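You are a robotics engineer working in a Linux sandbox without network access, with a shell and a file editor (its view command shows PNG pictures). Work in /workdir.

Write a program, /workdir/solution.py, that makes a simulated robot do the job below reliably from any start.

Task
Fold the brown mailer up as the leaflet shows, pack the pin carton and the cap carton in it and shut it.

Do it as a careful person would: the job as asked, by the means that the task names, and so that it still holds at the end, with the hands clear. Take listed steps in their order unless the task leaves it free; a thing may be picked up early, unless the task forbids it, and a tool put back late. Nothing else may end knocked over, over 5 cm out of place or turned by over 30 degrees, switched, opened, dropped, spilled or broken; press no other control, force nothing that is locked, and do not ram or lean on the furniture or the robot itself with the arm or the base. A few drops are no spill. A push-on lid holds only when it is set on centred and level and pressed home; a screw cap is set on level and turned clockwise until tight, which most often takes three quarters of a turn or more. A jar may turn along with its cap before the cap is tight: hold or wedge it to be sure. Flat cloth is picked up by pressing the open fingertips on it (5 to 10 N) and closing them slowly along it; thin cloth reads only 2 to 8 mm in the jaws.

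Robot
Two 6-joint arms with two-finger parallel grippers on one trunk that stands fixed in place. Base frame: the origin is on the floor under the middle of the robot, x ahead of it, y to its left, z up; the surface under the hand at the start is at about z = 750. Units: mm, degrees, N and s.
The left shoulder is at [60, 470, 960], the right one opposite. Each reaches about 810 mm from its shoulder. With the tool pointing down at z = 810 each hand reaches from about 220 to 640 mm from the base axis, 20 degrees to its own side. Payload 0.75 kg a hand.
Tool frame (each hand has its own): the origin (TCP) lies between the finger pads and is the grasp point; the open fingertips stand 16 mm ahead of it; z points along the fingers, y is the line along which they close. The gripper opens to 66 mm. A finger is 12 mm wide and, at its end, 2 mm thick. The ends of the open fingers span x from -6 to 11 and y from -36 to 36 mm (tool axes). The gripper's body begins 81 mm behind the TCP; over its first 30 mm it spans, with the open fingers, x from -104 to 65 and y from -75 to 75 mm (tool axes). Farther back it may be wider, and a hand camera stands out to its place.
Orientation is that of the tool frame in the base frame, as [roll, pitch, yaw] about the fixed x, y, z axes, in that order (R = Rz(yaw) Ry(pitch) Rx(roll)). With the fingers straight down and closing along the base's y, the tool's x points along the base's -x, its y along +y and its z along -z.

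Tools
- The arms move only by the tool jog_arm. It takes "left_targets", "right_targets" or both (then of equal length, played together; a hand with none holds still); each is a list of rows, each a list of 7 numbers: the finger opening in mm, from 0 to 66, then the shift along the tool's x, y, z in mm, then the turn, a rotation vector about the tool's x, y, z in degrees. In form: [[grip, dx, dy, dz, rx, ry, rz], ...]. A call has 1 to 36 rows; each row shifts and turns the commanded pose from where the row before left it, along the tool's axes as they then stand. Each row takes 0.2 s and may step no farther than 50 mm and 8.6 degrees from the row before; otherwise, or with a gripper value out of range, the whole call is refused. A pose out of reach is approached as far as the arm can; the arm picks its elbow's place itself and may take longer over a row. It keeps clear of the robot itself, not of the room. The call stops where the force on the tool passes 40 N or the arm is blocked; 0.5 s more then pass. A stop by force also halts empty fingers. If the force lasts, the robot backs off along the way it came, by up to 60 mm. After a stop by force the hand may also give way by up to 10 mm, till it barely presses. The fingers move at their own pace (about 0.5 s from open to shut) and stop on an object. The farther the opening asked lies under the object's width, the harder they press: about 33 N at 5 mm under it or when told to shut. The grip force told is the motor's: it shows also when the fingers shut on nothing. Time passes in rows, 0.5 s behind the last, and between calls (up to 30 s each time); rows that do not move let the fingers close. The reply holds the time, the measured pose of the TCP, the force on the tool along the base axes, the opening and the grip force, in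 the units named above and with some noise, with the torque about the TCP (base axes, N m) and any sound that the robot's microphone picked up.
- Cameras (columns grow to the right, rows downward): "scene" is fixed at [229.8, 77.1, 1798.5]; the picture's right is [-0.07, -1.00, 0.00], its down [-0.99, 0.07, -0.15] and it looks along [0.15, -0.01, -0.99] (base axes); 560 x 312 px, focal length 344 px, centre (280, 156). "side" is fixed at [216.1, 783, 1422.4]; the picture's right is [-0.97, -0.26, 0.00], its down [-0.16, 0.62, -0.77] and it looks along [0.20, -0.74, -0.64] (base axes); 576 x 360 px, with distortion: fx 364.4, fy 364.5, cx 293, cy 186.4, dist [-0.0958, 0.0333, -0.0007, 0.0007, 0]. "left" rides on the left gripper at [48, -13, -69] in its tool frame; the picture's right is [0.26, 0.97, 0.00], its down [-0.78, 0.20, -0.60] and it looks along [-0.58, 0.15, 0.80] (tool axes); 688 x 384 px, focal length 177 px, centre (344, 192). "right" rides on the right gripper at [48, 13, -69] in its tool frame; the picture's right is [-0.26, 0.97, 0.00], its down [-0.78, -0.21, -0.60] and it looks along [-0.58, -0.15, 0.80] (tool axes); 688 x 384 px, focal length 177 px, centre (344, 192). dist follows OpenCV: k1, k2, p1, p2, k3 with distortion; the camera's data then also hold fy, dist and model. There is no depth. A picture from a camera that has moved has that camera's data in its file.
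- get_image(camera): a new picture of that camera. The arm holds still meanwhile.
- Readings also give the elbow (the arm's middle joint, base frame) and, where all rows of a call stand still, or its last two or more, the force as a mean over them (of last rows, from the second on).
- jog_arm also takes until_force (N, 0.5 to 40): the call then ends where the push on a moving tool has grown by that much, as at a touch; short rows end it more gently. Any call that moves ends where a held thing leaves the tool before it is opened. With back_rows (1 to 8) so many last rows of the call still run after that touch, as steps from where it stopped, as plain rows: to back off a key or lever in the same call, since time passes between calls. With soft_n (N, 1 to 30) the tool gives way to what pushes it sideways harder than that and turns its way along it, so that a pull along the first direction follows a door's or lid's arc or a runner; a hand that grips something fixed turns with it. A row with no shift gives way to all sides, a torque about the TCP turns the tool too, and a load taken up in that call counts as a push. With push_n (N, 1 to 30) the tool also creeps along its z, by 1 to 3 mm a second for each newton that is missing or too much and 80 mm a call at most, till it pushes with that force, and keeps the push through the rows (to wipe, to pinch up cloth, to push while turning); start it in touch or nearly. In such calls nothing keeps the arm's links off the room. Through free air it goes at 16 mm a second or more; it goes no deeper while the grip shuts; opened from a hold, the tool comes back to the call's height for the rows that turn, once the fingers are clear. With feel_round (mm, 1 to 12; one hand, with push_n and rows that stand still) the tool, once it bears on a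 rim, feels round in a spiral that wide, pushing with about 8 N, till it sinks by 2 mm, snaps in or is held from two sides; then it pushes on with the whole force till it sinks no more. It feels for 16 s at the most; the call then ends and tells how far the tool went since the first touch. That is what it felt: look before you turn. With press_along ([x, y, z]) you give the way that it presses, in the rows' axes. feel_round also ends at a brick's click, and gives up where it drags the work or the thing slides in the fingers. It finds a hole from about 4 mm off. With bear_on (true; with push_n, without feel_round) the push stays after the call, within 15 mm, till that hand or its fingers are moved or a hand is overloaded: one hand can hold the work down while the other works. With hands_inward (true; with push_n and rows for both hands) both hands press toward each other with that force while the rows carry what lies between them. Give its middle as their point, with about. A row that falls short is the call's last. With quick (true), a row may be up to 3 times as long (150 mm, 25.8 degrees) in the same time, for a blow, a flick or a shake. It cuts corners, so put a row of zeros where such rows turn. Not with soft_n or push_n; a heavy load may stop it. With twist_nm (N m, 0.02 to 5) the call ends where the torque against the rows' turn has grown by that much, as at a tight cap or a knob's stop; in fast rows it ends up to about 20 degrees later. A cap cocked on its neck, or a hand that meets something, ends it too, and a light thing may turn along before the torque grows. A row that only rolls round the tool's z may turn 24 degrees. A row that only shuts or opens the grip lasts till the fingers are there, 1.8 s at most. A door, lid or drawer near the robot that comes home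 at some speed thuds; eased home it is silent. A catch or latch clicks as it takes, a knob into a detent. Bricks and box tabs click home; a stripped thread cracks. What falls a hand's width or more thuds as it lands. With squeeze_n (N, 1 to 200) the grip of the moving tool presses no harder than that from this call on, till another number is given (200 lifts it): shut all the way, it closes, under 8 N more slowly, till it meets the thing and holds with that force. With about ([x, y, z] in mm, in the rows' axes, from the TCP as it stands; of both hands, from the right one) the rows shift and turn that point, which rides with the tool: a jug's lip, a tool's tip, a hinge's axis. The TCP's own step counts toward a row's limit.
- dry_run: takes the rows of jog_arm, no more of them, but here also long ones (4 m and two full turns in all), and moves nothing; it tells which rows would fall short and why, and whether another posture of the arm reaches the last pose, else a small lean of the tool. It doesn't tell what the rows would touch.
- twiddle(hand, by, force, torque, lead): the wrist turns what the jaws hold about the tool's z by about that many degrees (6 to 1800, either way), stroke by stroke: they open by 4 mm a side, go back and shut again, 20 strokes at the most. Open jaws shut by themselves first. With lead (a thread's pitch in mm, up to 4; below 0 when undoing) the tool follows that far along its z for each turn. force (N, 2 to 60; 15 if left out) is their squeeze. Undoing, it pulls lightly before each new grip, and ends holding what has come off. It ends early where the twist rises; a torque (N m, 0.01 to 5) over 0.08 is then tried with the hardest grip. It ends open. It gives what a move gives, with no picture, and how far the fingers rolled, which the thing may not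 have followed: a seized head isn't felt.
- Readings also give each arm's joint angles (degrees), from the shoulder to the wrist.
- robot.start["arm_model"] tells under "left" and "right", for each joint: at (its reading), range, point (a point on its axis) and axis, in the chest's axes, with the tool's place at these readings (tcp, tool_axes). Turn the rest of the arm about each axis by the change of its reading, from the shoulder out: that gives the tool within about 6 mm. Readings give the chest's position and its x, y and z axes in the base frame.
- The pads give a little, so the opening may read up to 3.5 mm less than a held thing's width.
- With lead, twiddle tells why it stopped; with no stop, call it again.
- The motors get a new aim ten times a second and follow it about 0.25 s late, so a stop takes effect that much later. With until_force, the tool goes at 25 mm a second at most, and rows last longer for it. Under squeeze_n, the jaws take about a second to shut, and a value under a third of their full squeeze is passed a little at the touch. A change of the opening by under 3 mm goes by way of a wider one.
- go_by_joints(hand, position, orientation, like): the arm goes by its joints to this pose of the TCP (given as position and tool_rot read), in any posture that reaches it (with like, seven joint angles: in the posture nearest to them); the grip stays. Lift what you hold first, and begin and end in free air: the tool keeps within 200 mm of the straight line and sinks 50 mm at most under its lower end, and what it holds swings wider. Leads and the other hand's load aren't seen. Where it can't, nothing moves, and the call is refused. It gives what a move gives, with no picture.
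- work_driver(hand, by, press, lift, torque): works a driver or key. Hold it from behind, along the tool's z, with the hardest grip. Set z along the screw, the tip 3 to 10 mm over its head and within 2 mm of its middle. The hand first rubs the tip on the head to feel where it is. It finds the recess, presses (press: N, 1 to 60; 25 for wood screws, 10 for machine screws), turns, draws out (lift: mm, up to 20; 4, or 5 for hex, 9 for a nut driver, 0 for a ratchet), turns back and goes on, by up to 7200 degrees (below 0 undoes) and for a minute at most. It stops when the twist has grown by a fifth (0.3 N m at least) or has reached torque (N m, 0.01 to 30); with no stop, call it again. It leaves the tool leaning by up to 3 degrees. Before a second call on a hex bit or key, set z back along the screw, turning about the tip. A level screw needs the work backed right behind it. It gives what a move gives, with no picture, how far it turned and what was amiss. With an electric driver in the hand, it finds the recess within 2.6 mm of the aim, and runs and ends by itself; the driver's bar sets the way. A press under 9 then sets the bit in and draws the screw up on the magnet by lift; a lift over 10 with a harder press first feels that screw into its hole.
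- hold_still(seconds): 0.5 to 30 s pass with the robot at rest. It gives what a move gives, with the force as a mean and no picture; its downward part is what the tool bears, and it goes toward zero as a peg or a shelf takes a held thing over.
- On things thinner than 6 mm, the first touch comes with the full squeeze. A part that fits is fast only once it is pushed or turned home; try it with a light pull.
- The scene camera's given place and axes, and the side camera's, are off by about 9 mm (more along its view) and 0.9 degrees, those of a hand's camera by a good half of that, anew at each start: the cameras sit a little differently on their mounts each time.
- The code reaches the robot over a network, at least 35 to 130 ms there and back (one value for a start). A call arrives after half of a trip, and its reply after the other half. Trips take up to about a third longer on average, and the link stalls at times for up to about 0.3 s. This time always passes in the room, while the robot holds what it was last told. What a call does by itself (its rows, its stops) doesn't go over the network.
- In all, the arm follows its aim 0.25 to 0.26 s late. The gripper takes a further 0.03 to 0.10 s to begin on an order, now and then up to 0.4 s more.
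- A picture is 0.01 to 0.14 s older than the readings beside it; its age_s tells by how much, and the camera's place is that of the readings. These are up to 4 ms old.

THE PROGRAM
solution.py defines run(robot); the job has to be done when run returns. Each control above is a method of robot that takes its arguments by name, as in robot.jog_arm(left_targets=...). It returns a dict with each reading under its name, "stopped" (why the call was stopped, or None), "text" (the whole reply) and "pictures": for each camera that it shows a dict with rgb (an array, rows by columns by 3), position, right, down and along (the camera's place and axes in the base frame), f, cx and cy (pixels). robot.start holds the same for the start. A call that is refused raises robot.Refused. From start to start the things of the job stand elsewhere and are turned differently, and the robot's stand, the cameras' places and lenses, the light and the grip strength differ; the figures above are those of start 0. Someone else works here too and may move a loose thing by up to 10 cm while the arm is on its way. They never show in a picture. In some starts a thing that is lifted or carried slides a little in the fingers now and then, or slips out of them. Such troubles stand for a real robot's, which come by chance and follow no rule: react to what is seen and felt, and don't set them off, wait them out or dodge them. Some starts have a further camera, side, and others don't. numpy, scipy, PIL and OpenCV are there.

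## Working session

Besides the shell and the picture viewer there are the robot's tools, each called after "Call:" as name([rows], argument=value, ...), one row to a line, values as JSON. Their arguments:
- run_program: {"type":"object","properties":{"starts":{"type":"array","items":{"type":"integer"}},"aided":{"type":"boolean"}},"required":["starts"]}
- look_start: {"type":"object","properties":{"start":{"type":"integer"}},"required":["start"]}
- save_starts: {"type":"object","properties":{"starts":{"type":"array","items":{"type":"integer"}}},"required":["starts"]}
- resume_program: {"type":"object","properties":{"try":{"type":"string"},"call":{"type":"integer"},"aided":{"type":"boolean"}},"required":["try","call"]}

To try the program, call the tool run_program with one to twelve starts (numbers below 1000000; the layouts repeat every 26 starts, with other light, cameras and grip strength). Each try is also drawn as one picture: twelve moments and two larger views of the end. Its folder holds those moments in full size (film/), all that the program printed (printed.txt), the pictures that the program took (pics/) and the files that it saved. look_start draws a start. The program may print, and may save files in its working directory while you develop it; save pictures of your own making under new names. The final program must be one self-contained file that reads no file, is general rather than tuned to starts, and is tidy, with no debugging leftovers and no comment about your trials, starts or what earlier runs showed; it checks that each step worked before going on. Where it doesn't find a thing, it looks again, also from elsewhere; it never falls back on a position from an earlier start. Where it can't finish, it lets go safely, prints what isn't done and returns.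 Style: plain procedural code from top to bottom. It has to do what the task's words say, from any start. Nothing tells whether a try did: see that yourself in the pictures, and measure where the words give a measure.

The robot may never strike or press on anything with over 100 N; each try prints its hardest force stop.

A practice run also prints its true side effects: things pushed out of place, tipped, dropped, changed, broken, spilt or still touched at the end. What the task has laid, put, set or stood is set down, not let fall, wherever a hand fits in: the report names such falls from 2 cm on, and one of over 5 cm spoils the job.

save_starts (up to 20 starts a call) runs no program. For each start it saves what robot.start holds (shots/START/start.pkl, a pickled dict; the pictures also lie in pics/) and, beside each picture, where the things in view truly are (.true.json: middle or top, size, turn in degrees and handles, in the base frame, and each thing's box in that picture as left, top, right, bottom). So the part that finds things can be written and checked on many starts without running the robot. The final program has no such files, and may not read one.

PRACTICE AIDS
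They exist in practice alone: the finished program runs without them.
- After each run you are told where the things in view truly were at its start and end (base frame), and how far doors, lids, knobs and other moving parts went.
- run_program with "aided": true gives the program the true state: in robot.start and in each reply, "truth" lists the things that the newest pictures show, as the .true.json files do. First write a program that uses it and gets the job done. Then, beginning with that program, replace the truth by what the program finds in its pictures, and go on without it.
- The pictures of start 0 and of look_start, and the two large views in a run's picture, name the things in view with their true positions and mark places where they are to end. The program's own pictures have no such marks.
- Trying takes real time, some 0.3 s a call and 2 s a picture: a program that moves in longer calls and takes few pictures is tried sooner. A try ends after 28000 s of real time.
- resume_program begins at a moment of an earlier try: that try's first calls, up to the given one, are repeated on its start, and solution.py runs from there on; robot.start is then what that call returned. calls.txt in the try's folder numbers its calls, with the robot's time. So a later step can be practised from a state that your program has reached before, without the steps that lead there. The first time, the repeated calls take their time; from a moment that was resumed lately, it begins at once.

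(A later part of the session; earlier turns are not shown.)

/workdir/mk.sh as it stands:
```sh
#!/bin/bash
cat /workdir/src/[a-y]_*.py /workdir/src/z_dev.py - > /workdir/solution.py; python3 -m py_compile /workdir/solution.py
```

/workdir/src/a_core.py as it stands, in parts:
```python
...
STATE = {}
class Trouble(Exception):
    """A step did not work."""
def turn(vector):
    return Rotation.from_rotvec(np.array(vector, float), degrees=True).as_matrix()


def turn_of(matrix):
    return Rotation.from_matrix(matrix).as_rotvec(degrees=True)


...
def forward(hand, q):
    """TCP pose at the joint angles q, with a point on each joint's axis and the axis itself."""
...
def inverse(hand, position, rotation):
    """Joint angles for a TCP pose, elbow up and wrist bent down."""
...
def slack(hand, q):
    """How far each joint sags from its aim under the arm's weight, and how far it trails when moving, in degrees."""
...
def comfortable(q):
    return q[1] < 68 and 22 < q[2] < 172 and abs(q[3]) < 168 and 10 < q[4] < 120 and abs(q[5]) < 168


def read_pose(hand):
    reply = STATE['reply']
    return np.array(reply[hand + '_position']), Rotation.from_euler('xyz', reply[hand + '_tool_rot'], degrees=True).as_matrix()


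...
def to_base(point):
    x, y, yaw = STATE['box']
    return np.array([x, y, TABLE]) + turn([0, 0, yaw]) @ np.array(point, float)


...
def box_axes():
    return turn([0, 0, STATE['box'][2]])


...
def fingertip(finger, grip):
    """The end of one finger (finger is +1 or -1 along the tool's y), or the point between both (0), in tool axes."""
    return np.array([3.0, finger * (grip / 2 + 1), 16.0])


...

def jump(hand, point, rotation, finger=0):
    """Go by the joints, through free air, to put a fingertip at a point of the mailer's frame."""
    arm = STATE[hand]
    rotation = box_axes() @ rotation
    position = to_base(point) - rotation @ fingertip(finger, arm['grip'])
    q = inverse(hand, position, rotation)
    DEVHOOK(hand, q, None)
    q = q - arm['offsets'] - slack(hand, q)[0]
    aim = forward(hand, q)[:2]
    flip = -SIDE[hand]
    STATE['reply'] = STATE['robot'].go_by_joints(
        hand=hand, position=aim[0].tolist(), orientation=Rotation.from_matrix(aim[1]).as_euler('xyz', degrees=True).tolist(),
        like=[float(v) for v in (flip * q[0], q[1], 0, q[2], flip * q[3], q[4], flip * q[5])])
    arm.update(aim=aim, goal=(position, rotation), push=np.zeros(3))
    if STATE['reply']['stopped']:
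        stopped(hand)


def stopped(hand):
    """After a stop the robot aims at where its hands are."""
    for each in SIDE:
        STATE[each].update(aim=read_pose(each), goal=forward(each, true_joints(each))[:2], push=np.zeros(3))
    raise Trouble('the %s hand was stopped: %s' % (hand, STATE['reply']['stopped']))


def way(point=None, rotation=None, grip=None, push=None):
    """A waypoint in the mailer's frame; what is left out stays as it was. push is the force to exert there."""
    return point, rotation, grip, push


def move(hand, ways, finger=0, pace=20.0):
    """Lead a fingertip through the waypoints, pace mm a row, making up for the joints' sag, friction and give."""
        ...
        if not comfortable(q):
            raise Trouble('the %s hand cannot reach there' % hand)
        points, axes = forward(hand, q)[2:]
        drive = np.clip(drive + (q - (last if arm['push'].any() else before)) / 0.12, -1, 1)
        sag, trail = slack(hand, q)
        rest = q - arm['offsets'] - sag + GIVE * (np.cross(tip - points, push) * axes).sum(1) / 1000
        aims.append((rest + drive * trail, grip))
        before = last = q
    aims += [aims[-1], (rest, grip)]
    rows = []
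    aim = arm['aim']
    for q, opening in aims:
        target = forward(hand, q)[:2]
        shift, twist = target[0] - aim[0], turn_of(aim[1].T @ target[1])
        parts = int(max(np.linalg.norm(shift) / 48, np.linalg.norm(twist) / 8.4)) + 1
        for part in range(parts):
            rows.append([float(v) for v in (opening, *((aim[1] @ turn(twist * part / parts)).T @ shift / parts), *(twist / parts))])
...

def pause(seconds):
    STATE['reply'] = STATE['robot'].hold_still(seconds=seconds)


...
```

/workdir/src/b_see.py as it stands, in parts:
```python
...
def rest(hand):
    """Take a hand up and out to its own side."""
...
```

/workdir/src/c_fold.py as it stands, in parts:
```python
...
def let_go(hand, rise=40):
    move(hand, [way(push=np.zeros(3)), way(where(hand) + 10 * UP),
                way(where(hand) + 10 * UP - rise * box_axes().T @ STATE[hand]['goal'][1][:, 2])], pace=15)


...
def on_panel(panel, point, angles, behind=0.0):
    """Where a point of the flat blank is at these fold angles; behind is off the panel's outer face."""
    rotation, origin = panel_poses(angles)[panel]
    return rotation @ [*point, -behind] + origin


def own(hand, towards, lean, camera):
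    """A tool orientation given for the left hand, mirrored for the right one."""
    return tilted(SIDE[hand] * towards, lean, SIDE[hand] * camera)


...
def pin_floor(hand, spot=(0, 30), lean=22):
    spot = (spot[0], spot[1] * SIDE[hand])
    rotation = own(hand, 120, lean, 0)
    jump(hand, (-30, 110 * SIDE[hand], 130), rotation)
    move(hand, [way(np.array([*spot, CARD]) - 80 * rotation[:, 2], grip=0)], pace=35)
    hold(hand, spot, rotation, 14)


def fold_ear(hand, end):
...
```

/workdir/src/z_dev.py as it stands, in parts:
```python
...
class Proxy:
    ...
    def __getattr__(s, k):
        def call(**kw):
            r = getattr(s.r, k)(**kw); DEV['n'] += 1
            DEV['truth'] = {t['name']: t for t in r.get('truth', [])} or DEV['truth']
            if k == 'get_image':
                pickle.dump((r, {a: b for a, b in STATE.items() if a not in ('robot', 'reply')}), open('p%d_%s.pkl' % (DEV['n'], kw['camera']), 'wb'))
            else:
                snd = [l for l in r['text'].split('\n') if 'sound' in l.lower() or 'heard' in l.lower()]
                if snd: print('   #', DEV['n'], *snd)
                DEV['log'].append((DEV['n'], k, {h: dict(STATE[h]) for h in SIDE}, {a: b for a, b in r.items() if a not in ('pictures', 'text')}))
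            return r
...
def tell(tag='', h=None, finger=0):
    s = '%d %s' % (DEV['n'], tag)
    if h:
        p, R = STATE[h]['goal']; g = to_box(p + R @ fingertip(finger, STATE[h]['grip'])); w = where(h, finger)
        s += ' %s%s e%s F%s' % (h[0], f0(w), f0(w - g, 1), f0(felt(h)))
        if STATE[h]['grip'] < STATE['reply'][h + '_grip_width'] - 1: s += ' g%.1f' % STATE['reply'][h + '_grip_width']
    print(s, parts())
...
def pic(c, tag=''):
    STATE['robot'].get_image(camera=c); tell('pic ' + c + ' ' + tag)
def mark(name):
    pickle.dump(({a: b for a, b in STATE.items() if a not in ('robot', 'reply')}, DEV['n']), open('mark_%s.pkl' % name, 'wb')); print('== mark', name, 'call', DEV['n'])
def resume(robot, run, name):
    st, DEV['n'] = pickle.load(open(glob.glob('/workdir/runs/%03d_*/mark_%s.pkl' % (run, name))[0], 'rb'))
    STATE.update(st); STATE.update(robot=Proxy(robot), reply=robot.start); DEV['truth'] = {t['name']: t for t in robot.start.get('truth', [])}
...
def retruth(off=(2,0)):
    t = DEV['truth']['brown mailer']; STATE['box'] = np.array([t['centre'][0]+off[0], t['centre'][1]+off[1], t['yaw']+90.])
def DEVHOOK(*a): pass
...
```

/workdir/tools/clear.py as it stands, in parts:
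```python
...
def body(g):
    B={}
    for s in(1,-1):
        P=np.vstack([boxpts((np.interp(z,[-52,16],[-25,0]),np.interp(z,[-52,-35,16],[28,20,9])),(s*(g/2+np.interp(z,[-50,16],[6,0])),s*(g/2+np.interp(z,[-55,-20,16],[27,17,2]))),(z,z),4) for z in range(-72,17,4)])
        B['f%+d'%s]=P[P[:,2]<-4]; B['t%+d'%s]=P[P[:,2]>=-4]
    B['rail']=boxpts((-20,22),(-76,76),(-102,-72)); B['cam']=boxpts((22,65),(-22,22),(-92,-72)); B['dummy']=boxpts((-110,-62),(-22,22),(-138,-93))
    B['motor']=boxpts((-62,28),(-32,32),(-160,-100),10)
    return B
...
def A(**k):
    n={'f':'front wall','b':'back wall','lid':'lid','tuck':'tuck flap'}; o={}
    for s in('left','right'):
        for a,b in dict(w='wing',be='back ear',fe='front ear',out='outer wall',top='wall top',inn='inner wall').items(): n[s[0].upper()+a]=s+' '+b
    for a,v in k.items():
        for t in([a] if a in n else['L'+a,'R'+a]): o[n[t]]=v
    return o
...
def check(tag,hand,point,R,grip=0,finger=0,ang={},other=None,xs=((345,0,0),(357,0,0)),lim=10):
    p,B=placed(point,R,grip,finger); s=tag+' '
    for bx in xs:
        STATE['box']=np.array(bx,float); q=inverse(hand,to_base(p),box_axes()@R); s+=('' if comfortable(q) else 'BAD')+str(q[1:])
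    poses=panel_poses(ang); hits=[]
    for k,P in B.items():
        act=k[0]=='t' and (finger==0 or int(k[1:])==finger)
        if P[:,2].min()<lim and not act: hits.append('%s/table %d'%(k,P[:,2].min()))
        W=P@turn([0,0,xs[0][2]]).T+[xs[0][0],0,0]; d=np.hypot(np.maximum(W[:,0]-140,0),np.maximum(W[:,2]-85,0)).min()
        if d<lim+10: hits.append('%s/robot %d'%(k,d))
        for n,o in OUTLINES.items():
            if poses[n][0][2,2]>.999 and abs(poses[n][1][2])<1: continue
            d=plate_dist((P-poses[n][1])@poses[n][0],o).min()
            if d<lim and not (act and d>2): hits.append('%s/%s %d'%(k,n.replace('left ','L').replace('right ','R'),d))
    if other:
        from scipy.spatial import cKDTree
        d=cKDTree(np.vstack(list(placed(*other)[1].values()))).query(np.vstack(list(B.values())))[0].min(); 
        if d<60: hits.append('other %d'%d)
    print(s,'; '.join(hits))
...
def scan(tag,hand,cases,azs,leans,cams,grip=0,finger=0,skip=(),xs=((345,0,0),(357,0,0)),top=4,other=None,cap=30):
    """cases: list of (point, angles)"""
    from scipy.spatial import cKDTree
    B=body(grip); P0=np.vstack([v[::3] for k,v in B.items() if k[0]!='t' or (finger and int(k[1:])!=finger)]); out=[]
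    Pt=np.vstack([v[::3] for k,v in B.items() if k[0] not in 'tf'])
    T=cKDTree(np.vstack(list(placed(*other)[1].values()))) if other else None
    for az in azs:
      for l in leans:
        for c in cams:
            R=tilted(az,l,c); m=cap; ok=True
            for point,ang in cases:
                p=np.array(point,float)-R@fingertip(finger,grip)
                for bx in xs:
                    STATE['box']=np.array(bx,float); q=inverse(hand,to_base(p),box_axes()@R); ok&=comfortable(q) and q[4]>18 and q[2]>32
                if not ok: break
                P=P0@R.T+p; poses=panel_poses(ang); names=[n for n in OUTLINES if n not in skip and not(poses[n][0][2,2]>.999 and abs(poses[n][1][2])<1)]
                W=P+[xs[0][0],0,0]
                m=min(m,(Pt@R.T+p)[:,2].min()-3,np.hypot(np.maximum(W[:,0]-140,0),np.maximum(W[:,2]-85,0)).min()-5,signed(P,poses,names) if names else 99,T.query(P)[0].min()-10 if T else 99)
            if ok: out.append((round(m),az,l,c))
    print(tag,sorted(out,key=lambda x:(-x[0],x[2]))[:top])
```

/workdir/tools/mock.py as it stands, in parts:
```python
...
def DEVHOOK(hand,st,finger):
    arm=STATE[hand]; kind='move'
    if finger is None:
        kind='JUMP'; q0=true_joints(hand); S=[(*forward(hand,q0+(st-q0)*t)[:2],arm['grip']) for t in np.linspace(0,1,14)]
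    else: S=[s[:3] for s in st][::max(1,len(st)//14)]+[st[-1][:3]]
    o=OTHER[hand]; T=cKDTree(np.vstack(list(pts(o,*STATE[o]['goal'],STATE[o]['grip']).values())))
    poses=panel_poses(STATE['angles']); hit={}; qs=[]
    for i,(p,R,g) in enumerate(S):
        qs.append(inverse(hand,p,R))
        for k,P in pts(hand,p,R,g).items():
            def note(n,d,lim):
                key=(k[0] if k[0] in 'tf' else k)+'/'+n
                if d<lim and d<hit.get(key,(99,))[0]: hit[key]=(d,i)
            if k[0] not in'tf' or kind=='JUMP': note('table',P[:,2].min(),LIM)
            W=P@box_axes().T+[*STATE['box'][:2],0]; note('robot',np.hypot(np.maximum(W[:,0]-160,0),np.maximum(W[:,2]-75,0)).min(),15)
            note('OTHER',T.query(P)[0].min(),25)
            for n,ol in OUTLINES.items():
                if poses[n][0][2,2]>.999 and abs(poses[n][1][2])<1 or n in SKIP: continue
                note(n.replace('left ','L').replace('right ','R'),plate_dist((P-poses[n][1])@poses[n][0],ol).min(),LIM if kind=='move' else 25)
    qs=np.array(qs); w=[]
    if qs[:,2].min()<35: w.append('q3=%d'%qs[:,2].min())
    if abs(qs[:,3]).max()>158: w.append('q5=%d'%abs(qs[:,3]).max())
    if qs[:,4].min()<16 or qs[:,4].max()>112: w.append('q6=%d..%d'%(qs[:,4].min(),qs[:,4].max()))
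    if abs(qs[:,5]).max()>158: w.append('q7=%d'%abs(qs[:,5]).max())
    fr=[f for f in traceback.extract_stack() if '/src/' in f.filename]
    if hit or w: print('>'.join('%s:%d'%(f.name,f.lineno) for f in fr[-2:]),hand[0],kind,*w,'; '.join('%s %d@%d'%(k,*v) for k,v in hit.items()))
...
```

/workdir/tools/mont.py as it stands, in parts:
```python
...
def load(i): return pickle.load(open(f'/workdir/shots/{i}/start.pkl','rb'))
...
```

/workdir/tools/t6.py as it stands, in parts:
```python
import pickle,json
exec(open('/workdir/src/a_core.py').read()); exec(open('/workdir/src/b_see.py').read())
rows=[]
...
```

Call:
resume_program(try="034_start5", call=81, aided=true)

```text
start 5: the program crashed; ended at 182 s after 3 calls; force stops 0; side effects: none; picture: runs/035_start5/film.png
truly, at the start (base frame, mm): brown mailer middle [347.0, 13.0, 751.0], turned -97.0 degrees; pin carton middle [307.0, 330.0, 758.0], turned -135.0 degrees; brown mailer inside top [351.0, 13.0, 753.0], turned -97.0 degrees; cap carton middle [402.0, -326.0, 759.0], turned 80.0 degrees; brown mailer right inner wall middle [324.0, -168.0, 751.0], turned to -0.0 degrees (shut 90.0, open 0.0); brown mailer right wall top middle [328.0, -136.0, 751.0], turned to -0.0 degrees (shut 90.0, open 0.0); brown mailer left outer wall middle [363.0, 130.0, 751.0], turned to -0.0 degrees (shut 90.0, open 0.0); brown mailer right back ear middle [412.0, -103.0, 751.0], turned to 0.0 degrees (shut 90.0, open 0.0); brown mailer left front ear middle [282.0, 130.0, 751.0], turned to -0.0 degrees (shut 90.0, open 0.0); brown mailer right outer wall middle [332.0, -104.0, 751.0], turned to -0.0 degrees (shut 90.0, open 0.0); brown mailer left wall top middle [367.0, 163.0, 751.0],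 turned to -0.0 degrees (shut 90.0, open 0.0); brown mailer left inner wall middle [371.0, 195.0, 751.0], turned to -0.0 degrees (shut 90.0, open 0.0); brown mailer left back ear middle [440.0, 110.0, 751.0], turned to 0.0 degrees (shut 90.0, open 0.0); brown mailer right lid wing middle [494.0, -105.0, 751.0], turned to 0.0 degrees (shut 90.0, open 0.0); brown mailer front wall middle [267.0, 24.0, 751.0], turned to 0.0 degrees (shut 90.0, open 0.0); brown mailer right front ear middle [255.0, -83.0, 751.0], turned to -0.0 degrees (shut 90.0, open 0.0)
truly, at the end (base frame, mm): brown mailer middle [379.0, 0.0, 751.0], turned -95.0 degrees; pin carton middle [307.0, 330.0, 758.0], turned -135.0 degrees; brown mailer inside top [383.0, 0.0, 753.0], turned -95.0 degrees; cap carton middle [402.0, -326.0, 759.0], turned 80.0 degrees; brown mailer front wall middle [324.0, 5.0, 780.0], turned to 81.1 degrees (shut 90.0, open 0.0); brown mailer left front ear middle [333.0, 112.0, 779.0], turned to -1.0 degrees (shut 90.0, open 0.0); brown mailer lid middle [456.0, -7.0, 857.0], turned to 0.3 degrees (shut 90.0, open 0.0); brown mailer right front ear middle [314.0, -102.0, 779.0], turned to -1.0 degrees (shut 90.0, open 0.0); brown mailer left lid wing middle [465.0, 91.0, 858.0], turned to 0.3 degrees (shut 90.0, open 0.0); brown mailer tuck flap middle [474.0, -8.0, 931.0], turned to 0.2 degrees (shut 90.0, open 0.0); brown mailer back wall middle [438.0, -5.0, 780.0], turned to 76.2 degrees (shut 90.0, open 0.0); brown mailer left outer wall middle [390.0, 118.0, 752.0], turned to 0.1 degrees (shut 90.0, open 0.0); brown mailer right lid wing middle [444.0, -104.0, 858.0], turned to 8.9 degrees (shut 90.0, open 0.0); brown mailer left back ear middle [447.0, 102.0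, 779.0], turned to -0.0 degrees (shut 90.0, open 0.0); brown mailer left wall top middle [393.0, 150.0, 752.0], turned to 0.9 degrees (shut 90.0, open 0.0); brown mailer right outer wall middle [369.0, -117.0, 752.0], turned to 0.1 degrees (shut 90.0, open 0.0)
truly, parts that move: brown mailer right inner wall turns from 90 (shut) to 0 (open) degrees: -0 at the start, -0 to -0 on the way, -0 at the end; brown mailer right wall top turns from 90 (shut) to 0 (open) degrees: -0 at the start, -0.1 to -0 on the way, -0.1 at the end; brown mailer left outer wall turns from 90 (shut) to 0 (open) degrees: -0 at the start, -0 to 0.5 on the way, 0.1 at the end; brown mailer right back ear turns from 90 (shut) to 0 (open) degrees: 0 at the start, -1 to 0 on the way, -1 at the end; brown mailer left front ear turns from 90 (shut) to 0 (open) degrees: -0 at the start, -5.2 to 1.1 on the way, -1 at the end; brown mailer right outer wall turns from 90 (shut) to 0 (open) degrees: -0 at the start, -0 to 0.1 on the way, 0.1 at the end; brown mailer left wall top turns from 90 (shut) to 0 (open) degrees: -0 at the start, -0 to 1 on the way, 0.9 at the end; brown mailer left inner wall turns from 90 (shut) to 0 (open) degrees: -0 at the start, -0 to -0 on the way, -0 at the end
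83 free [-2 0 1 y0] Rlidw=9 b=76 f=81
Traceback (most recent call last):
  File "solution.py", line 736, in run
    try: trial(robot)
         ~~~~~^^^^^^^
  File "solution.py", line 753, in trial
    pin_floor('left'); tell('pin','left'); retruth()
    ~~~~~~~~~^^^^^^^^
  File "solution.py", line 634, in pin_floor
    jump(hand, (-30, 110 * SIDE[hand], 130), rotation)
    ~~~~^^^^^^^^^^^^^^^^^^^^^^^^^^^^^^^^^^^^^^^^^^^^^^
  File "solution.py", line 133, in jump
    STATE['reply'] = STATE['robot'].go_by_joints(
                     ~~~~~~~~~~~~~~~~~~~~~~~~~~~^
  File "solution.py", line 699, in call
    r = getattr(s.r, k)(**kw); DEV['n'] += 1
Refused: it found no way there; nothing moved
```

```bash
cd /workdir && python3 - <<'E'
s=open('src/a_core.py').read()
a=s.index('def jump'); b=s.index('def stopped')
s=s[:a]+'''def play(hand, aims):
    """Send the arm through a list of (joint angles, finger opening)."""
    arm = STATE[hand]
    rows = []
    for q, opening in aims:
        aim, target = arm['aim'], forward(hand, q)[:2]
        shift, twist = target[0] - aim[0], turn_of(aim[1].T @ target[1])
        parts = int(max(np.linalg.norm(shift) / 48, np.linalg.norm(twist) / 8.4)) + 1
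        for part in range(parts):
            rows.append([float(v) for v in (opening, *((aim[1] @ turn(twist * part / parts)).T @ shift / parts), *(twist / parts))])
        arm['aim'] = target
    for start in range(0, len(rows), 36):
        STATE['reply'] = STATE['robot'].jog_arm(**{hand + '_targets': rows[start:start + 36]})
        if STATE['reply']['stopped']:
            stopped(hand)


def jump(hand, point, rotation, finger=0, grip=None):
    """Go by the joints, through free air, to put a fingertip at a point of the mailer's frame."""
    arm = STATE[hand]
    grip = arm['grip'] if grip is None else grip
    rotation = box_axes() @ rotation
    position = to_base(point) - rotation @ fingertip(finger, grip)
    q = inverse(hand, position, rotation)
    DEVHOOK(hand, q, None)
    if not comfortable(q):
        raise Trouble('the %s hand cannot reach there' % hand)
    first, last = inverse(hand, *arm['aim']), q - arm['offsets'] - slack(hand, q)[0]
    count = int(max(np.linalg.norm(position - arm['goal'][0]) / 40, np.linalg.norm(last - first) / 7.5)) + 2
    arm.update(goal=(position, rotation), grip=grip, push=np.zeros(3))
    play(hand, [(each, grip) for each in np.linspace(first, last, count + 1)[1:]])


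'''+s[b:]
a=s.index("    aims += [aims[-1], (rest, grip)]"); b=s.index('def pause')
s=s[:a]+'''    arm.update(goal=(position, rotation), grip=grip, push=push)
    play(hand, aims + [aims[-1], (rest, grip)])


'''+s[b:]
open('src/a_core.py','w').write(s)
s=open('src/z_dev.py').read()
s=s.replace("snd = [l for l in r['text'].split('\\n') if 'sound' in l.lower() or 'heard' in l.lower()]","snd = [l[:200] for l in r['text'].split('\\n') if any(w in l.lower() for w in ('sound', 'heard', 'short', 'reach', 'clear of'))]")
open('src/z_dev.py','w').write(s)
E
./mk.sh <<'E'
def trial(robot):
    resume(robot,34,'front')
    STATE['angles'].update({'back wall':76,'front wall':80})
    let_go('left',70); rest('left'); retruth(); tell('free')
    pin_floor('left'); tell('pin','left'); retruth(); print(STATE['reply']['left_joint angles'])
    jump('right',(-60,-260,160),own('right',90,47,0)); print(STATE['reply']['right_joint angles'])
    fold_ear('right','front')
    fold_ear('right','back')
    rest('right'); pic('scene'); mark('rears')
E
```

```text
(no output)
```

Call:
resume_program(try="034_start5", call=81, aided=true)

```text
start 5: the program ran to its end; ended at 251 s after 26 calls; force stops 0; side effects: sample mailer is still touched; picture: runs/036_start5/film.png
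truly, at the start (base frame, mm): brown mailer middle [347.0, 13.0, 751.0], turned -97.0 degrees; pin carton middle [307.0, 330.0, 758.0], turned -135.0 degrees; brown mailer inside top [351.0, 13.0, 753.0], turned -97.0 degrees; cap carton middle [402.0, -326.0, 759.0], turned 80.0 degrees; brown mailer right inner wall middle [324.0, -168.0, 751.0], turned to -0.0 degrees (shut 90.0, open 0.0); brown mailer right wall top middle [328.0, -136.0, 751.0], turned to -0.0 degrees (shut 90.0, open 0.0); brown mailer left outer wall middle [363.0, 130.0, 751.0], turned to -0.0 degrees (shut 90.0, open 0.0); brown mailer right back ear middle [412.0, -103.0, 751.0], turned to 0.0 degrees (shut 90.0, open 0.0); brown mailer left front ear middle [282.0, 130.0, 751.0], turned to -0.0 degrees (shut 90.0, open 0.0); brown mailer right outer wall middle [332.0, -104.0, 751.0], turned to -0.0 degrees (shut 90.0, open 0.0); brown mailer left wall top middle [367.0, 163.0, 751.0], turned to -0.0 degrees (shut 90.0, open 0.0); brown mailer left inner wall middle [371.0, 195.0, 751.0], turned to -0.0 degrees (shut 90.0, open 0.0); brown mailer left back ear middle [440.0, 110.0, 751.0], turned to 0.0 degrees (shut 90.0, open 0.0); brown mailer right lid wing middle [494.0, -105.0, 751.0], turned to 0.0 degrees (shut 90.0, open 0.0); brown mailer front wall middle [267.0, 24.0, 751.0], turned to 0.0 degrees (shut 90.0, open 0.0); brown mailer right front ear middle [255.0, -83.0, 751.0], turned to -0.0 degrees (shut 90.0, open 0.0)
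truly, at the end (base frame, mm): brown mailer middle [380.0, 0.0, 751.0], turned -95.0 degrees; pin carton middle [307.0, 330.0, 758.0], turned -135.0 degrees; brown mailer inside top [384.0, 0.0, 753.0], turned -95.0 degrees; cap carton middle [402.0, -326.0, 759.0], turned 80.0 degrees; brown mailer front wall middle [324.0, 5.0, 780.0], turned to 81.0 degrees (shut 90.0, open 0.0); brown mailer back wall middle [438.0, -5.0, 780.0], turned to 76.2 degrees (shut 90.0, open 0.0); brown mailer left outer wall middle [391.0, 118.0, 752.0], turned to 0.1 degrees (shut 90.0, open 0.0); brown mailer left front ear middle [334.0, 112.0, 779.0], turned to -1.0 degrees (shut 90.0, open 0.0); brown mailer left back ear middle [448.0, 102.0, 779.0], turned to -0.0 degrees (shut 90.0, open 0.0); brown mailer left wall top middle [394.0, 150.0, 752.0], turned to 0.9 degrees (shut 90.0, open 0.0); brown mailer lid middle [457.0, -7.0, 857.0], turned to 0.3 degrees (shut 90.0, open 0.0); brown mailer left lid wing middle [466.0, 91.0, 858.0], turned to 0.2 degrees (shut 90.0, open 0.0); brown mailer left inner wall middle [397.0, 182.0, 752.0], turned to -0.0 degrees (shut 90.0, open 0.0); brown mailer right front ear middle [314.0, -102.0, 779.0], turned to -1.0 degrees (shut 90.0, open 0.0); brown mailer right outer wall middle [369.0, -117.0, 752.0], turned to 0.1 degrees (shut 90.0, open 0.0); brown mailer right back ear middle [428.0, -112.0, 779.0], turned to -0.9 degrees (shut 90.0, open 0.0)
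truly, parts that move: brown mailer right inner wall turns from 90 (shut) to 0 (open) degrees: -0 at the start, -0 to -0 on the way, -0 at the end; brown mailer right wall top turns from 90 (shut) to 0 (open) degrees: -0 at the start, -0 to -0 on the way, -0 at the end; brown mailer left outer wall turns from 90 (shut) to 0 (open) degrees: -0 at the start, -0 to 0.1 on the way, 0.1 at the end; brown mailer right back ear turns from 90 (shut) to 0 (open) degrees: 0 at the start, -1 to 0 on the way, -0.9 at the end; brown mailer left front ear turns from 90 (shut) to 0 (open) degrees: -0 at the start, -1 to -0 on the way, -1 at the end; brown mailer right outer wall turns from 90 (shut) to 0 (open) degrees: -0 at the start, -0 to 0.1 on the way, 0.1 at the end; brown mailer left wall top turns from 90 (shut) to 0 (open) degrees: -0 at the start, -0 to 0.9 on the way, 0.9 at the end; brown mailer left inner wall turns from 90 (shut) to 0 (open) degrees: -0 at the start, -0 to -0 on the way, -0 at the end
83 free [-2 0 1 y0] Rlidw=9 b=76 f=81
88 pin l(-0 32 5) e(-0.2 2.1 2.5) F(-1 1 16) [-2 0 1 y0] b=76 f=81
[52.0, 40.2, 0.0, 91.1, 8.7, 28.5, -139.8]
   # 89 right hand out of reach, approached as far as the arm can: row 1 (row 1: the arm would meet the other arm; short by 17.0 mm and 7.0 degrees)
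   # 90 right hand out of reach, approached as far as the arm can: row 1 (row 1: the arm would meet the other arm; short by 3.0 mm and 5.0 degrees)
[79.4, 43.1, 0.0, 68.8, -47.8, 76.3, 13.5]
   # 91 right hand out of reach, approached as far as the arm can: row 1 (row 1: the arm would meet the other arm; short by 23.0 mm and 1.0 degrees)
92 36 r(-73 -22 134) e(-33.3 94.4 115.8) F(-0 2 -1) [-2 0 1 y0] b=76 f=81
93 72 r(-57 -37 136) e(-32.9 63.9 115.5) F(0 0 -1) [-2 0 1 y0] b=76 f=81
94 108 r(-35 -39 140) e(-14.8 40.9 118.3) F(2 4 -1) [-2 0 1 y0] Rlidw=9 b=76 f=81
95 144 r(-15 -34 144) e(14.2 26.7 123.8) F(0 -3 1) [-2 0 1 y0] Rlidw=9 b=76 f=81
97 right front ear r(-131 -36 199) e(-104.6 142.9 118.6) F(-0 0 -2) [-2 0 1 y0] b=76 f=81
99 36 r(-72 -101 143) e(-112.1 15.1 124.2) F(-1 -3 1) [-2 0 1 y0] b=76 f=81
100 72 r(-59 -85 147) e(-84.7 16.3 124.4) F(0 0 1) [-2 0 1 y0] Rlidw=9 b=76 f=81
101 108 r(-38 -85 141) e(-59.9 -4.6 117.3) F(-0 -5 0) [-2 0 1 y0] Rlidw=9 b=76 f=81
102 144 r(-18 -92 134) e(-48.1 -31.2 112.2) F(2 5 -2) [-2 0 1 y0] Rlidw=9 b=76 f=81
104 right back ear r(-133 -91 198) e(-161.5 88.3 115.8) F(-0 2 -1) [-2 0 1 y0] b=76 f=81
   # 105 right hand out of reach, approached as far as the arm can: row 36 (row 36: joint 6 at its end (1 is at the shoulder); short by 5.0 mm and 3.0 degrees)
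   # 106 right hand out of reach, approached as far as the arm can: row 1 (row 1: joint 6 at its end (1 is at the shoulder); short by 16.0 mm and 7.0 degrees)
107 pic scene  [-2 0 1 y0] b=76 f=81
== mark rears call 107
```

```bash
cd /workdir && python3 - <<'E'
s=open('src/a_core.py').read()
s=s.replace("""        if STATE['reply']['stopped']:
            stopped(hand)


def jump""","""        if STATE['reply']['stopped'] or 'out of reach' in STATE['reply']['text']:
            stopped(hand)


def jump""")
s=s.replace("(hand, STATE['reply']['stopped']))","(hand, STATE['reply']['stopped'] or 'out of reach'))")
open('src/a_core.py','w').write(s)
E
./mk.sh <<'E'
def trial(robot):
    resume(robot,34,'front')
    STATE['angles'].update({'back wall':76,'front wall':80})
    move('right',[way((-60,-200,130))],pace=40); rest('right')
    let_go('left',70); rest('left'); retruth(); tell('free'); mark('free')
    pin_floor('left'); tell('pin','left'); retruth(); print(STATE['reply']['left_joint angles'])
    jump('right',(-60,-260,160),own('right',90,47,0)); print(STATE['reply']['right_joint angles'])
    fold_ear('right','front')
    fold_ear('right','back')
    pic('right');rest('right'); pic('scene'); mark('rears')
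E
```

```text
(no output)
```

Call:
resume_program(try="034_start5", call=81, aided=true)

```text
start 5: the program ran to its end; ended at 213 s after 12 calls; force stops 0; side effects: sample mailer is still touched; picture: runs/037_start5/film.png
truly, at the start (base frame, mm): brown mailer middle [347.0, 13.0, 751.0], turned -97.0 degrees; pin carton middle [307.0, 330.0, 758.0], turned -135.0 degrees; brown mailer inside top [351.0, 13.0, 753.0], turned -97.0 degrees; cap carton middle [402.0, -326.0, 759.0], turned 80.0 degrees; brown mailer right inner wall middle [324.0, -168.0, 751.0], turned to -0.0 degrees (shut 90.0, open 0.0); brown mailer right wall top middle [328.0, -136.0, 751.0], turned to -0.0 degrees (shut 90.0, open 0.0); brown mailer left outer wall middle [363.0, 130.0, 751.0], turned to -0.0 degrees (shut 90.0, open 0.0); brown mailer right back ear middle [412.0, -103.0, 751.0], turned to 0.0 degrees (shut 90.0, open 0.0); brown mailer left front ear middle [282.0, 130.0, 751.0], turned to -0.0 degrees (shut 90.0, open 0.0); brown mailer right outer wall middle [332.0, -104.0, 751.0], turned to -0.0 degrees (shut 90.0, open 0.0); brown mailer left wall top middle [367.0, 163.0, 751.0], turned to -0.0 degrees (shut 90.0, open 0.0); brown mailer left inner wall middle [371.0, 195.0, 751.0], turned to -0.0 degrees (shut 90.0, open 0.0); brown mailer left back ear middle [440.0, 110.0, 751.0], turned to 0.0 degrees (shut 90.0, open 0.0); brown mailer right lid wing middle [494.0, -105.0, 751.0], turned to 0.0 degrees (shut 90.0, open 0.0); brown mailer front wall middle [267.0, 24.0, 751.0], turned to 0.0 degrees (shut 90.0, open 0.0); brown mailer right front ear middle [255.0, -83.0, 751.0], turned to -0.0 degrees (shut 90.0, open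 0.0)
truly, at the end (base frame, mm): brown mailer middle [380.0, -1.0, 751.0], turned -95.0 degrees; pin carton middle [307.0, 330.0, 758.0], turned -135.0 degrees; brown mailer inside top [384.0, -1.0, 753.0], turned -95.0 degrees; cap carton middle [402.0, -326.0, 759.0], turned 80.0 degrees; brown mailer right front ear middle [314.0, -102.0, 779.0], turned to -1.0 degrees (shut 90.0, open 0.0); brown mailer front wall middle [324.0, 5.0, 780.0], turned to 81.1 degrees (shut 90.0, open 0.0); brown mailer back wall middle [438.0, -6.0, 780.0], turned to 76.2 degrees (shut 90.0, open 0.0); brown mailer left outer wall middle [390.0, 117.0, 752.0], turned to 0.1 degrees (shut 90.0, open 0.0); brown mailer left front ear middle [333.0, 112.0, 779.0], turned to -1.0 degrees (shut 90.0, open 0.0); brown mailer right wall top middle [366.0, -151.0, 752.0], turned to -0.1 degrees (shut 90.0, open 0.0); brown mailer right inner wall middle [363.0, -183.0, 752.0], turned to -0.1 degrees (shut 90.0, open 0.0); brown mailer left back ear middle [447.0, 101.0, 779.0], turned to -0.0 degrees (shut 90.0, open 0.0); brown mailer right outer wall middle [369.0, -118.0, 752.0], turned to 0.1 degrees (shut 90.0, open 0.0); brown mailer left wall top middle [393.0, 150.0, 752.0], turned to 0.9 degrees (shut 90.0, open 0.0); brown mailer lid middle [457.0, -8.0, 857.0], turned to 0.3 degrees (shut 90.0, open 0.0); brown mailer left lid wing middle [466.0, 91.0, 858.0], turned to 0.3 degrees (shut 90.0, open 0.0)
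truly, parts that move: brown mailer right inner wall turns from 90 (shut) to 0 (open) degrees: -0 at the start, -0.1 to -0 on the way, -0.1 at the end; brown mailer right wall top turns from 90 (shut) to 0 (open) degrees: -0 at the start, -0.1 to -0 on the way, -0.1 at the end; brown mailer left outer wall turns from 90 (shut) to 0 (open) degrees: -0 at the start, -0 to 0.1 on the way, 0.1 at the end; brown mailer right back ear turns from 90 (shut) to 0 (open) degrees: 0 at the start, -0.9 to 0 on the way, -0.9 at the end; brown mailer left front ear turns from 90 (shut) to 0 (open) degrees: -0 at the start, -1 to -0 on the way, -1 at the end; brown mailer right outer wall turns from 90 (shut) to 0 (open) degrees: -0 at the start, -0 to 0.1 on the way, 0.1 at the end; brown mailer left wall top turns from 90 (shut) to 0 (open) degrees: -0 at the start, -0 to 0.9 on the way, 0.9 at the end; brown mailer left inner wall turns from 90 (shut) to 0 (open) degrees: -0 at the start, -0 to -0 on the way, -0 at the end
85 free [-2 0 1 y0] Rlidw=9
== mark free call 85
90 pin l(-2 32 5) e(-1.7 1.8 2.5) F(-3 3 18) [-2 0 1 y0] b=76 f=81
[52.1, 40.2, 0.0, 90.9, 9.0, 28.9, -140.3]
[14.4, -9.0, 0.0, 142.7, 68.2, 49.4, 149.8]
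   # 93 right hand out of reach, approached as far as the arm can: row 8 (row 8: the arm would meet the robot's body; short by 15.0 mm and 1.0 degrees)
TROUBLE the right hand was stopped: out of reach
93  [-2 -1 1 y0] b=76 f=81
```

```bash
cd /workdir && ./mk.sh <<'E'
import re
def trial(robot):
    resume(robot,37,'free')
    rng=np.random.default_rng(0); out=[]
    STATE['box']=np.zeros(3)
    while len(out)<330:
        hand='right'; tw,lean,cam=rng.uniform(40,200),rng.uniform(0,50),rng.uniform(-10,280); g=rng.choice([0.,66.])
        R=own(hand,tw,lean,cam); p=to_base((400,rng.uniform(-160,60),rng.uniform(0,70)))-R@fingertip(0,g)
        if not all(comfortable(inverse(hand,p-[d,0,0],R)) for d in (0,100,180)): continue
        p0,R0=read_pose(hand); q0=inverse(hand,p0,R0); q1=inverse(hand,p+[0,0,80],R); rows=[]; a=(p0,R0)
        for b in [forward(hand,q)[:2] for q in np.linspace(q0,q1,7)[1:]]+[(p,R),(p-[260,0,0],R)]:
            rows.append([float(g),*map(float,a[1].T@(b[0]-a[0])),*map(float,turn_of(a[1].T@b[1]))]); a=b
        t=robot.dry_run(right_targets=rows)['text']
        if len(out)<2: print(t[:400])
        out.append((p,R,g,t))
    pickle.dump(out,open('keep.pkl','wb'))
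E
```

```text
(no output)
```

Call:
resume_program(try="037_start5", call=85, aided=true)

```text
start 5: the program ran to its end; ended at 229 s after 330 calls; force stops 0; side effects: none; picture: runs/038_start5/film.png
truly, at the start (base frame, mm): brown mailer middle [347.0, 13.0, 751.0], turned -97.0 degrees; pin carton middle [307.0, 330.0, 758.0], turned -135.0 degrees; brown mailer inside top [351.0, 13.0, 753.0], turned -97.0 degrees; cap carton middle [402.0, -326.0, 759.0], turned 80.0 degrees; brown mailer right inner wall middle [324.0, -168.0, 751.0], turned to -0.0 degrees (shut 90.0, open 0.0); brown mailer right wall top middle [328.0, -136.0, 751.0], turned to -0.0 degrees (shut 90.0, open 0.0); brown mailer left outer wall middle [363.0, 130.0, 751.0], turned to -0.0 degrees (shut 90.0, open 0.0); brown mailer right back ear middle [412.0, -103.0, 751.0], turned to 0.0 degrees (shut 90.0, open 0.0); brown mailer left front ear middle [282.0, 130.0, 751.0], turned to -0.0 degrees (shut 90.0, open 0.0); brown mailer right outer wall middle [332.0, -104.0, 751.0], turned to -0.0 degrees (shut 90.0, open 0.0); brown mailer left wall top middle [367.0, 163.0, 751.0], turned to -0.0 degrees (shut 90.0, open 0.0); brown mailer left inner wall middle [371.0, 195.0, 751.0], turned to -0.0 degrees (shut 90.0, open 0.0); brown mailer left back ear middle [440.0, 110.0, 751.0], turned to 0.0 degrees (shut 90.0, open 0.0); brown mailer right lid wing middle [494.0, -105.0, 751.0], turned to 0.0 degrees (shut 90.0, open 0.0); brown mailer front wall middle [267.0, 24.0, 751.0], turned to 0.0 degrees (shut 90.0, open 0.0); brown mailer right front ear middle [255.0, -83.0, 751.0], turned to -0.0 degrees (shut 90.0, open 0.0)
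truly, at the end (base frame, mm): brown mailer middle [380.0, 0.0, 751.0], turned -95.0 degrees; pin carton middle [307.0, 330.0, 758.0], turned -135.0 degrees; brown mailer inside top [384.0, -1.0, 753.0], turned -95.0 degrees; cap carton middle [402.0, -326.0, 759.0], turned 80.0 degrees; brown mailer right inner wall middle [363.0, -182.0, 752.0], turned to -0.1 degrees (shut 90.0, open 0.0); brown mailer left inner wall middle [396.0, 182.0, 752.0], turned to -0.0 degrees (shut 90.0, open 0.0); brown mailer right lid wing middle [445.0, -105.0, 858.0], turned to 8.9 degrees (shut 90.0, open 0.0); green plug middle [295.0, -505.0, 757.0], turned -90.0 degrees; red plug middle [367.0, -505.0, 757.0], turned -90.0 degrees; brown mailer right wall top middle [366.0, -151.0, 752.0], turned to -0.1 degrees (shut 90.0, open 0.0); brown mailer left wall top middle [393.0, 150.0, 752.0], turned to 0.9 degrees (shut 90.0, open 0.0); brown mailer left front ear middle [333.0, 112.0, 779.0], turned to -1.0 degrees (shut 90.0, open 0.0); brown mailer right front ear middle [314.0, -102.0, 779.0], turned to -1.0 degrees (shut 90.0, open 0.0); brown mailer left lid wing middle [465.0, 91.0, 858.0], turned to 0.3 degrees (shut 90.0, open 0.0); black plug middle [439.0, -503.0, 757.0], turned -90.0 degrees; brown mailer right back ear middle [428.0, -113.0, 779.0], turned to -0.9 degrees (shut 90.0, open 0.0)
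truly, parts that move: brown mailer right inner wall turns from 90 (shut) to 0 (open) degrees: -0 at the start, -0.1 to -0 on the way, -0.1 at the end; brown mailer right wall top turns from 90 (shut) to 0 (open) degrees: -0 at the start, -0.1 to -0 on the way, -0.1 at the end; brown mailer left outer wall turns from 90 (shut) to 0 (open) degrees: -0 at the start, -0 to 0.1 on the way, 0.1 at the end; brown mailer right back ear turns from 90 (shut) to 0 (open) degrees: 0 at the start, -0.9 to 0 on the way, -0.9 at the end; brown mailer left front ear turns from 90 (shut) to 0 (open) degrees: -0 at the start, -1 to -0 on the way, -1 at the end; brown mailer right outer wall turns from 90 (shut) to 0 (open) degrees: -0 at the start, -0 to 0.1 on the way, 0.1 at the end; brown mailer left wall top turns from 90 (shut) to 0 (open) degrees: -0 at the start, -0 to 0.9 on the way, 0.9 at the end; brown mailer left inner wall turns from 90 (shut) to 0 (open) degrees: -0 at the start, -0 to -0 on the way, -0 at the end
right hand would fall short: row 8 (row 8: the arm would meet the robot's body; short by 47.0 mm and 0.0 degrees; no clear posture reaches the last pose from here)
right hand would fall short: row 8 (row 8: the arm would meet the robot's body; short by 72.0 mm and 0.0 degrees; no clear posture reaches the last pose from here)
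```

```bash
cd /workdir && cat > /tmp/k.py <<'E'
exec(open('/workdir/tools/clear.py').read())
import pickle,re,collections
D=pickle.load(open('runs/038_start5/keep.pkl','rb'))
S=[];c=collections.Counter()
for p,R,g,t in D:
    m=re.search(r"row (\d+): (.*?); short by ([\d.]+) mm",t)
    c[(m.group(1),m.group(2)) if m else t[:40]]+=1
    if m and m.group(1)=='8' and 'body' in m.group(2): S.append((p-[260-float(m.group(3)),0,0],R,g))
print(c,len(S))
Bs={g:body(g) for g in(0.,66.)}
rows=[]
for p,R,g in S:
    B={k:v@R.T+p for k,v in Bs[g].items()}
    P=forward('right',inverse('right',p,R))[2]; B['wrist']=np.array([P[3]])+np.vstack([np.eye(3),-np.eye(3)])*30
    rows.append(B)
def dist(B,X,Z): 
    return {k:np.hypot(np.maximum(v[:,0]-X,0),np.maximum(v[:,2]-Z,0)).min() for k,v in B.items()}
best=[]
for X in range(100,180,10):
  for Z in range(790,900,10):
    d=np.array([min(dist(B,X,Z).values()) for B in rows]); best.append((d.std(),X,Z,d.mean(),d.min(),d.max()))
print(np.round(sorted(best)[:5],1).tolist())
_,X,Z,*_=sorted(best)[0]
by=collections.defaultdict(list)
for B in rows:
    d=dist(B,X,Z); k=min(d,key=d.get); by[k].append(d[k])
for k,v in by.items(): print(k,len(v),np.percentile(v,[0,10,50,90,100]))
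E
python3 /tmp/k.py
```

```text
Counter({('8', "the arm would meet the robot's body"): 320, ('6', 'the arm is stretched'): 4, ('7', 'joint 6 at its end (1 is at the shoulder)'): 4, ('8', 'joint 4 at its end (1 is at the shoulder)'): 1, ('8', 'joint 6 at its end (1 is at the shoulder)'): 1}) 320
[[1.2, 170.0, 890.0, 0.2, 0.0, 16.3], [2.0, 170.0, 880.0, 0.3, 0.0, 20.1], [2.8, 160.0, 890.0, 0.9, 0.0, 25.5], [2.9, 170.0, 870.0, 0.7, 0.0, 24.0], [3.5, 160.0, 880.0, 1.3, 0.0, 29.4]]
f+1 113 [0. 0. 0. 0. 0.]
cam 11 [0. 0. 0. 0. 0.]
rail 129 [ 0.  0.  0.  0. 16.]
f-1 46 [0. 0. 0. 0. 0.]
t+1 2 [0. 0. 1. 2. 2.]
dummy 19 [0. 0. 0. 0. 4.]
```

```bash
cd /workdir && cat >> /tmp/k.py <<'E'
def sd(v,X,Z):
    dx,dz=v[:,0]-X,v[:,2]-Z
    return (np.hypot(np.maximum(dx,0),np.maximum(dz,0))+np.minimum(np.maximum(dx,dz),0)).min()
best=[]
for X in range(100,190,10):
  for Z in range(790,920,10):
    d=np.array([min(sd(v,X,Z) for v in B.values()) for B in rows]); best.append((d.std(),X,Z,d.mean(),d.min(),d.max()))
print(np.round(sorted(best)[:5],1).tolist())
_,X,Z,*_=sorted(best)[0]
by=collections.defaultdict(list)
for B in rows:
    d={k:sd(v,X,Z) for k,v in B.items()}; k=min(d,key=d.get); by[k].append(d[k])
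for k,v in by.items(): print(k,len(v),np.percentile(v,[0,10,50,90,100]))
E
python3 /tmp/k.py | tail -9
```

```text
[[9.3, 180.0, 850.0, -10.4, -33.9, 18.8], [9.4, 180.0, 860.0, -14.4, -43.9, 18.0], [9.5, 180.0, 840.0, -6.4, -25.6, 20.5], [9.7, 180.0, 870.0, -18.2, -52.1, 15.4], [9.8, 170.0, 850.0, -4.2, -33.9, 28.7]]
f+1 95 [-16. -15. -12.   7.  19.]
rail 94 [-26. -18. -12.   1.  13.]
t+1 13 [-23. -23. -15.  -9.  17.]
cam 38 [-34. -29. -18.  -8.   9.]
f-1 57 [-17. -14. -11.  10.  15.]
t-1 5 [-10. -10.  -9.  -4.  -3.]
dummy 17 [-24. -24. -19. -15. -12.]
motor 1 [-18. -18. -18. -18. -18.]
```

```bash
cd /workdir && cat >> /tmp/k.py <<'E'
pts=[]
for B in rows:
    V=np.vstack(list(B.values())); dx,dz=V[:,0]-150,V[:,2]-835
    d=np.hypot(np.maximum(dx,0),np.maximum(dz,0))+np.minimum(np.maximum(dx,dz),0); i=d.argmin(); pts.append([*V[i],d[i]])
pts=np.array(pts)
im=np.full((500,1100,3),255,np.uint8)
for x,y,z,d in pts:
    cv2.circle(im,(int(250+(x-150)*3),int(480-(z-750)*2.8)),2,(int(np.clip(128+y/2,0,255)),0,int(np.clip(128-y/2,0,255))),-1)
    cv2.circle(im,(int(900+y),int(300-d*4)),2,(0,0,0),-1)
for x in range(100,220,20): cv2.putText(im,str(x),(int(250+(x-150)*3)-12,495),0,.4,(0,0,0))
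for z in range(750,920,20): cv2.putText(im,str(z),(5,int(480-(z-750)*2.8)),0,.4,(0,0,0))
for d in range(-20,60,10): cv2.putText(im,str(d),(560,300-d*4),0,.4,(0,0,0))
for y in range(-300,200,100): cv2.putText(im,str(y),(890+y,470),0,.4,(0,0,0))
cv2.imwrite('view/a.png',im)
E
python3 /tmp/k.py >/dev/null
```

```text
(no output)
```

View /workdir/view/a.png

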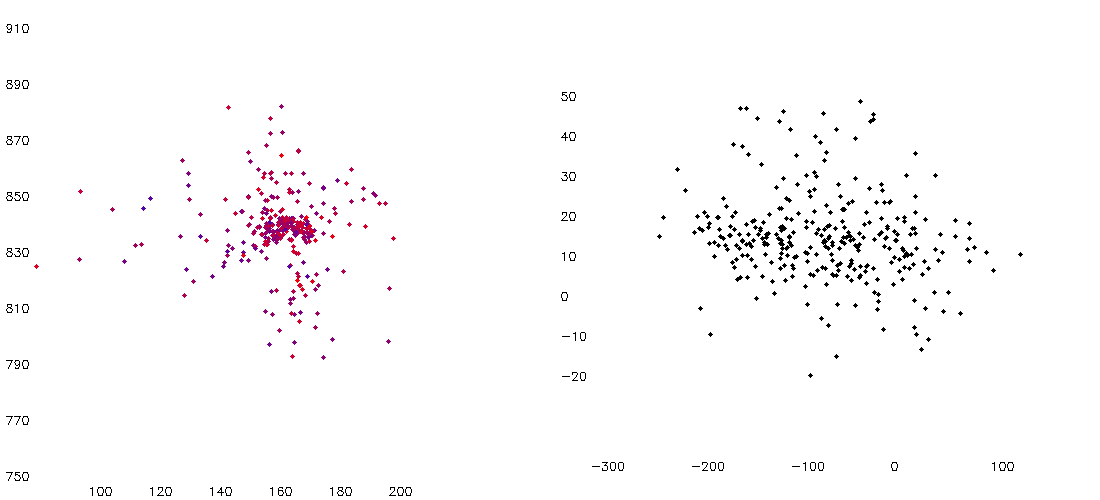

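```bash
cd /workdir && python3 - <<'E'
s=open('tools/clear.py').read()
s=s.replace("np.hypot(np.maximum(W[:,0]-140,0),np.maximum(W[:,2]-85,0)).min()-5","np.hypot(np.maximum(W[:,0]-180,0),np.maximum(W[:,2]-105,0)).min()-20")
s=s.replace("np.maximum(W[:,0]-140,0),np.maximum(W[:,2]-85,0)","np.maximum(W[:,0]-190,0),np.maximum(W[:,2]-105,0)")
s=s.replace("print(tag,sorted(out,key=lambda x:(-x[0],x[2]))[:top])","print(tag,' '.join('%d:%d,%d,%d'%o for o in sorted(out,key=lambda x:(-x[0],x[2]))[:top]))")
open('tools/clear.py','w').write(s)
s=open('tools/mock.py').read()
s=s.replace("np.maximum(W[:,0]-160,0),np.maximum(W[:,2]-75,0)).min(),15)","np.maximum(W[:,0]-180,0),np.maximum(W[:,2]-105,0)).min(),32)")
open('tools/mock.py','w').write(s)
E
cat > /tmp/s1.py <<'E'
exec(open('/workdir/tools/clear.py').read())
exec(open('/workdir/src/c_fold.py').read())
xs=((370,0,0),(390,0,0))
for end,sg in (('front',-1),('back',1)):
  for phis in ((0,30),(60,90),(120,140)):
    cs=[]
    for phi in phis:
      an=A(f=80,b=80,w=10); an['left %s ear'%end]=phi
      cs.append((on_panel('left %s ear'%end,(sg*66,119),an,5 if phi else 15),an))
    scan('%s %s'%(end,phis),'left',cs,range(70,140,10),(44,50),(0,30,60,90,150,180,200,220),xs=xs,top=14,skip=('left %s ear'%end,),cap=22)
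E
python3 /tmp/s1.py
```

```text
front (0, 30) 22:70,44,60 22:70,44,90 22:70,44,180 22:70,44,200 22:80,44,60 22:80,44,90 22:80,44,180 22:80,44,200 22:90,44,90 22:90,44,150 22:90,44,180 22:90,44,200 22:90,44,220 22:100,44,150
front (60, 90) 22:80,44,200 22:90,44,0 22:90,44,180 22:90,44,200 22:100,44,90 22:100,44,180 22:100,44,200 22:100,44,220 22:110,44,150 22:110,44,180 22:110,44,200 22:110,44,220 22:80,50,0 22:80,50,90
front (120, 140) 16:80,50,200 14:90,50,0 13:90,44,0 13:90,44,200 13:90,50,200 12:90,50,90 11:80,44,200 10:90,44,220 10:80,50,0 10:90,50,30 10:90,50,220 10:100,50,180 9:100,44,200 9:100,50,200
back (0, 30) 22:100,44,60 22:100,44,150 22:130,50,90 21:90,44,60 20:110,44,150 20:120,44,0 20:100,50,150 19:90,50,60 19:90,50,90 19:110,50,150 19:130,50,180 18:80,44,60 18:80,44,220 18:90,44,90
back (60, 90) 22:110,44,180 22:110,44,200 22:100,50,90 22:100,50,180 22:110,50,30 22:110,50,60 22:110,50,150 22:110,50,180 22:110,50,200 22:120,50,0 21:100,44,180 21:100,50,0 21:110,50,0 21:120,50,60
back (120, 140) 18:110,50,30 18:120,50,30 14:110,44,200 12:120,50,0 12:120,50,220 11:100,50,180 10:110,44,30 10:110,50,200 8:120,50,60 7:100,44,200 7:110,50,180 7:110,50,220 6:100,50,200 5:100,44,180
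```

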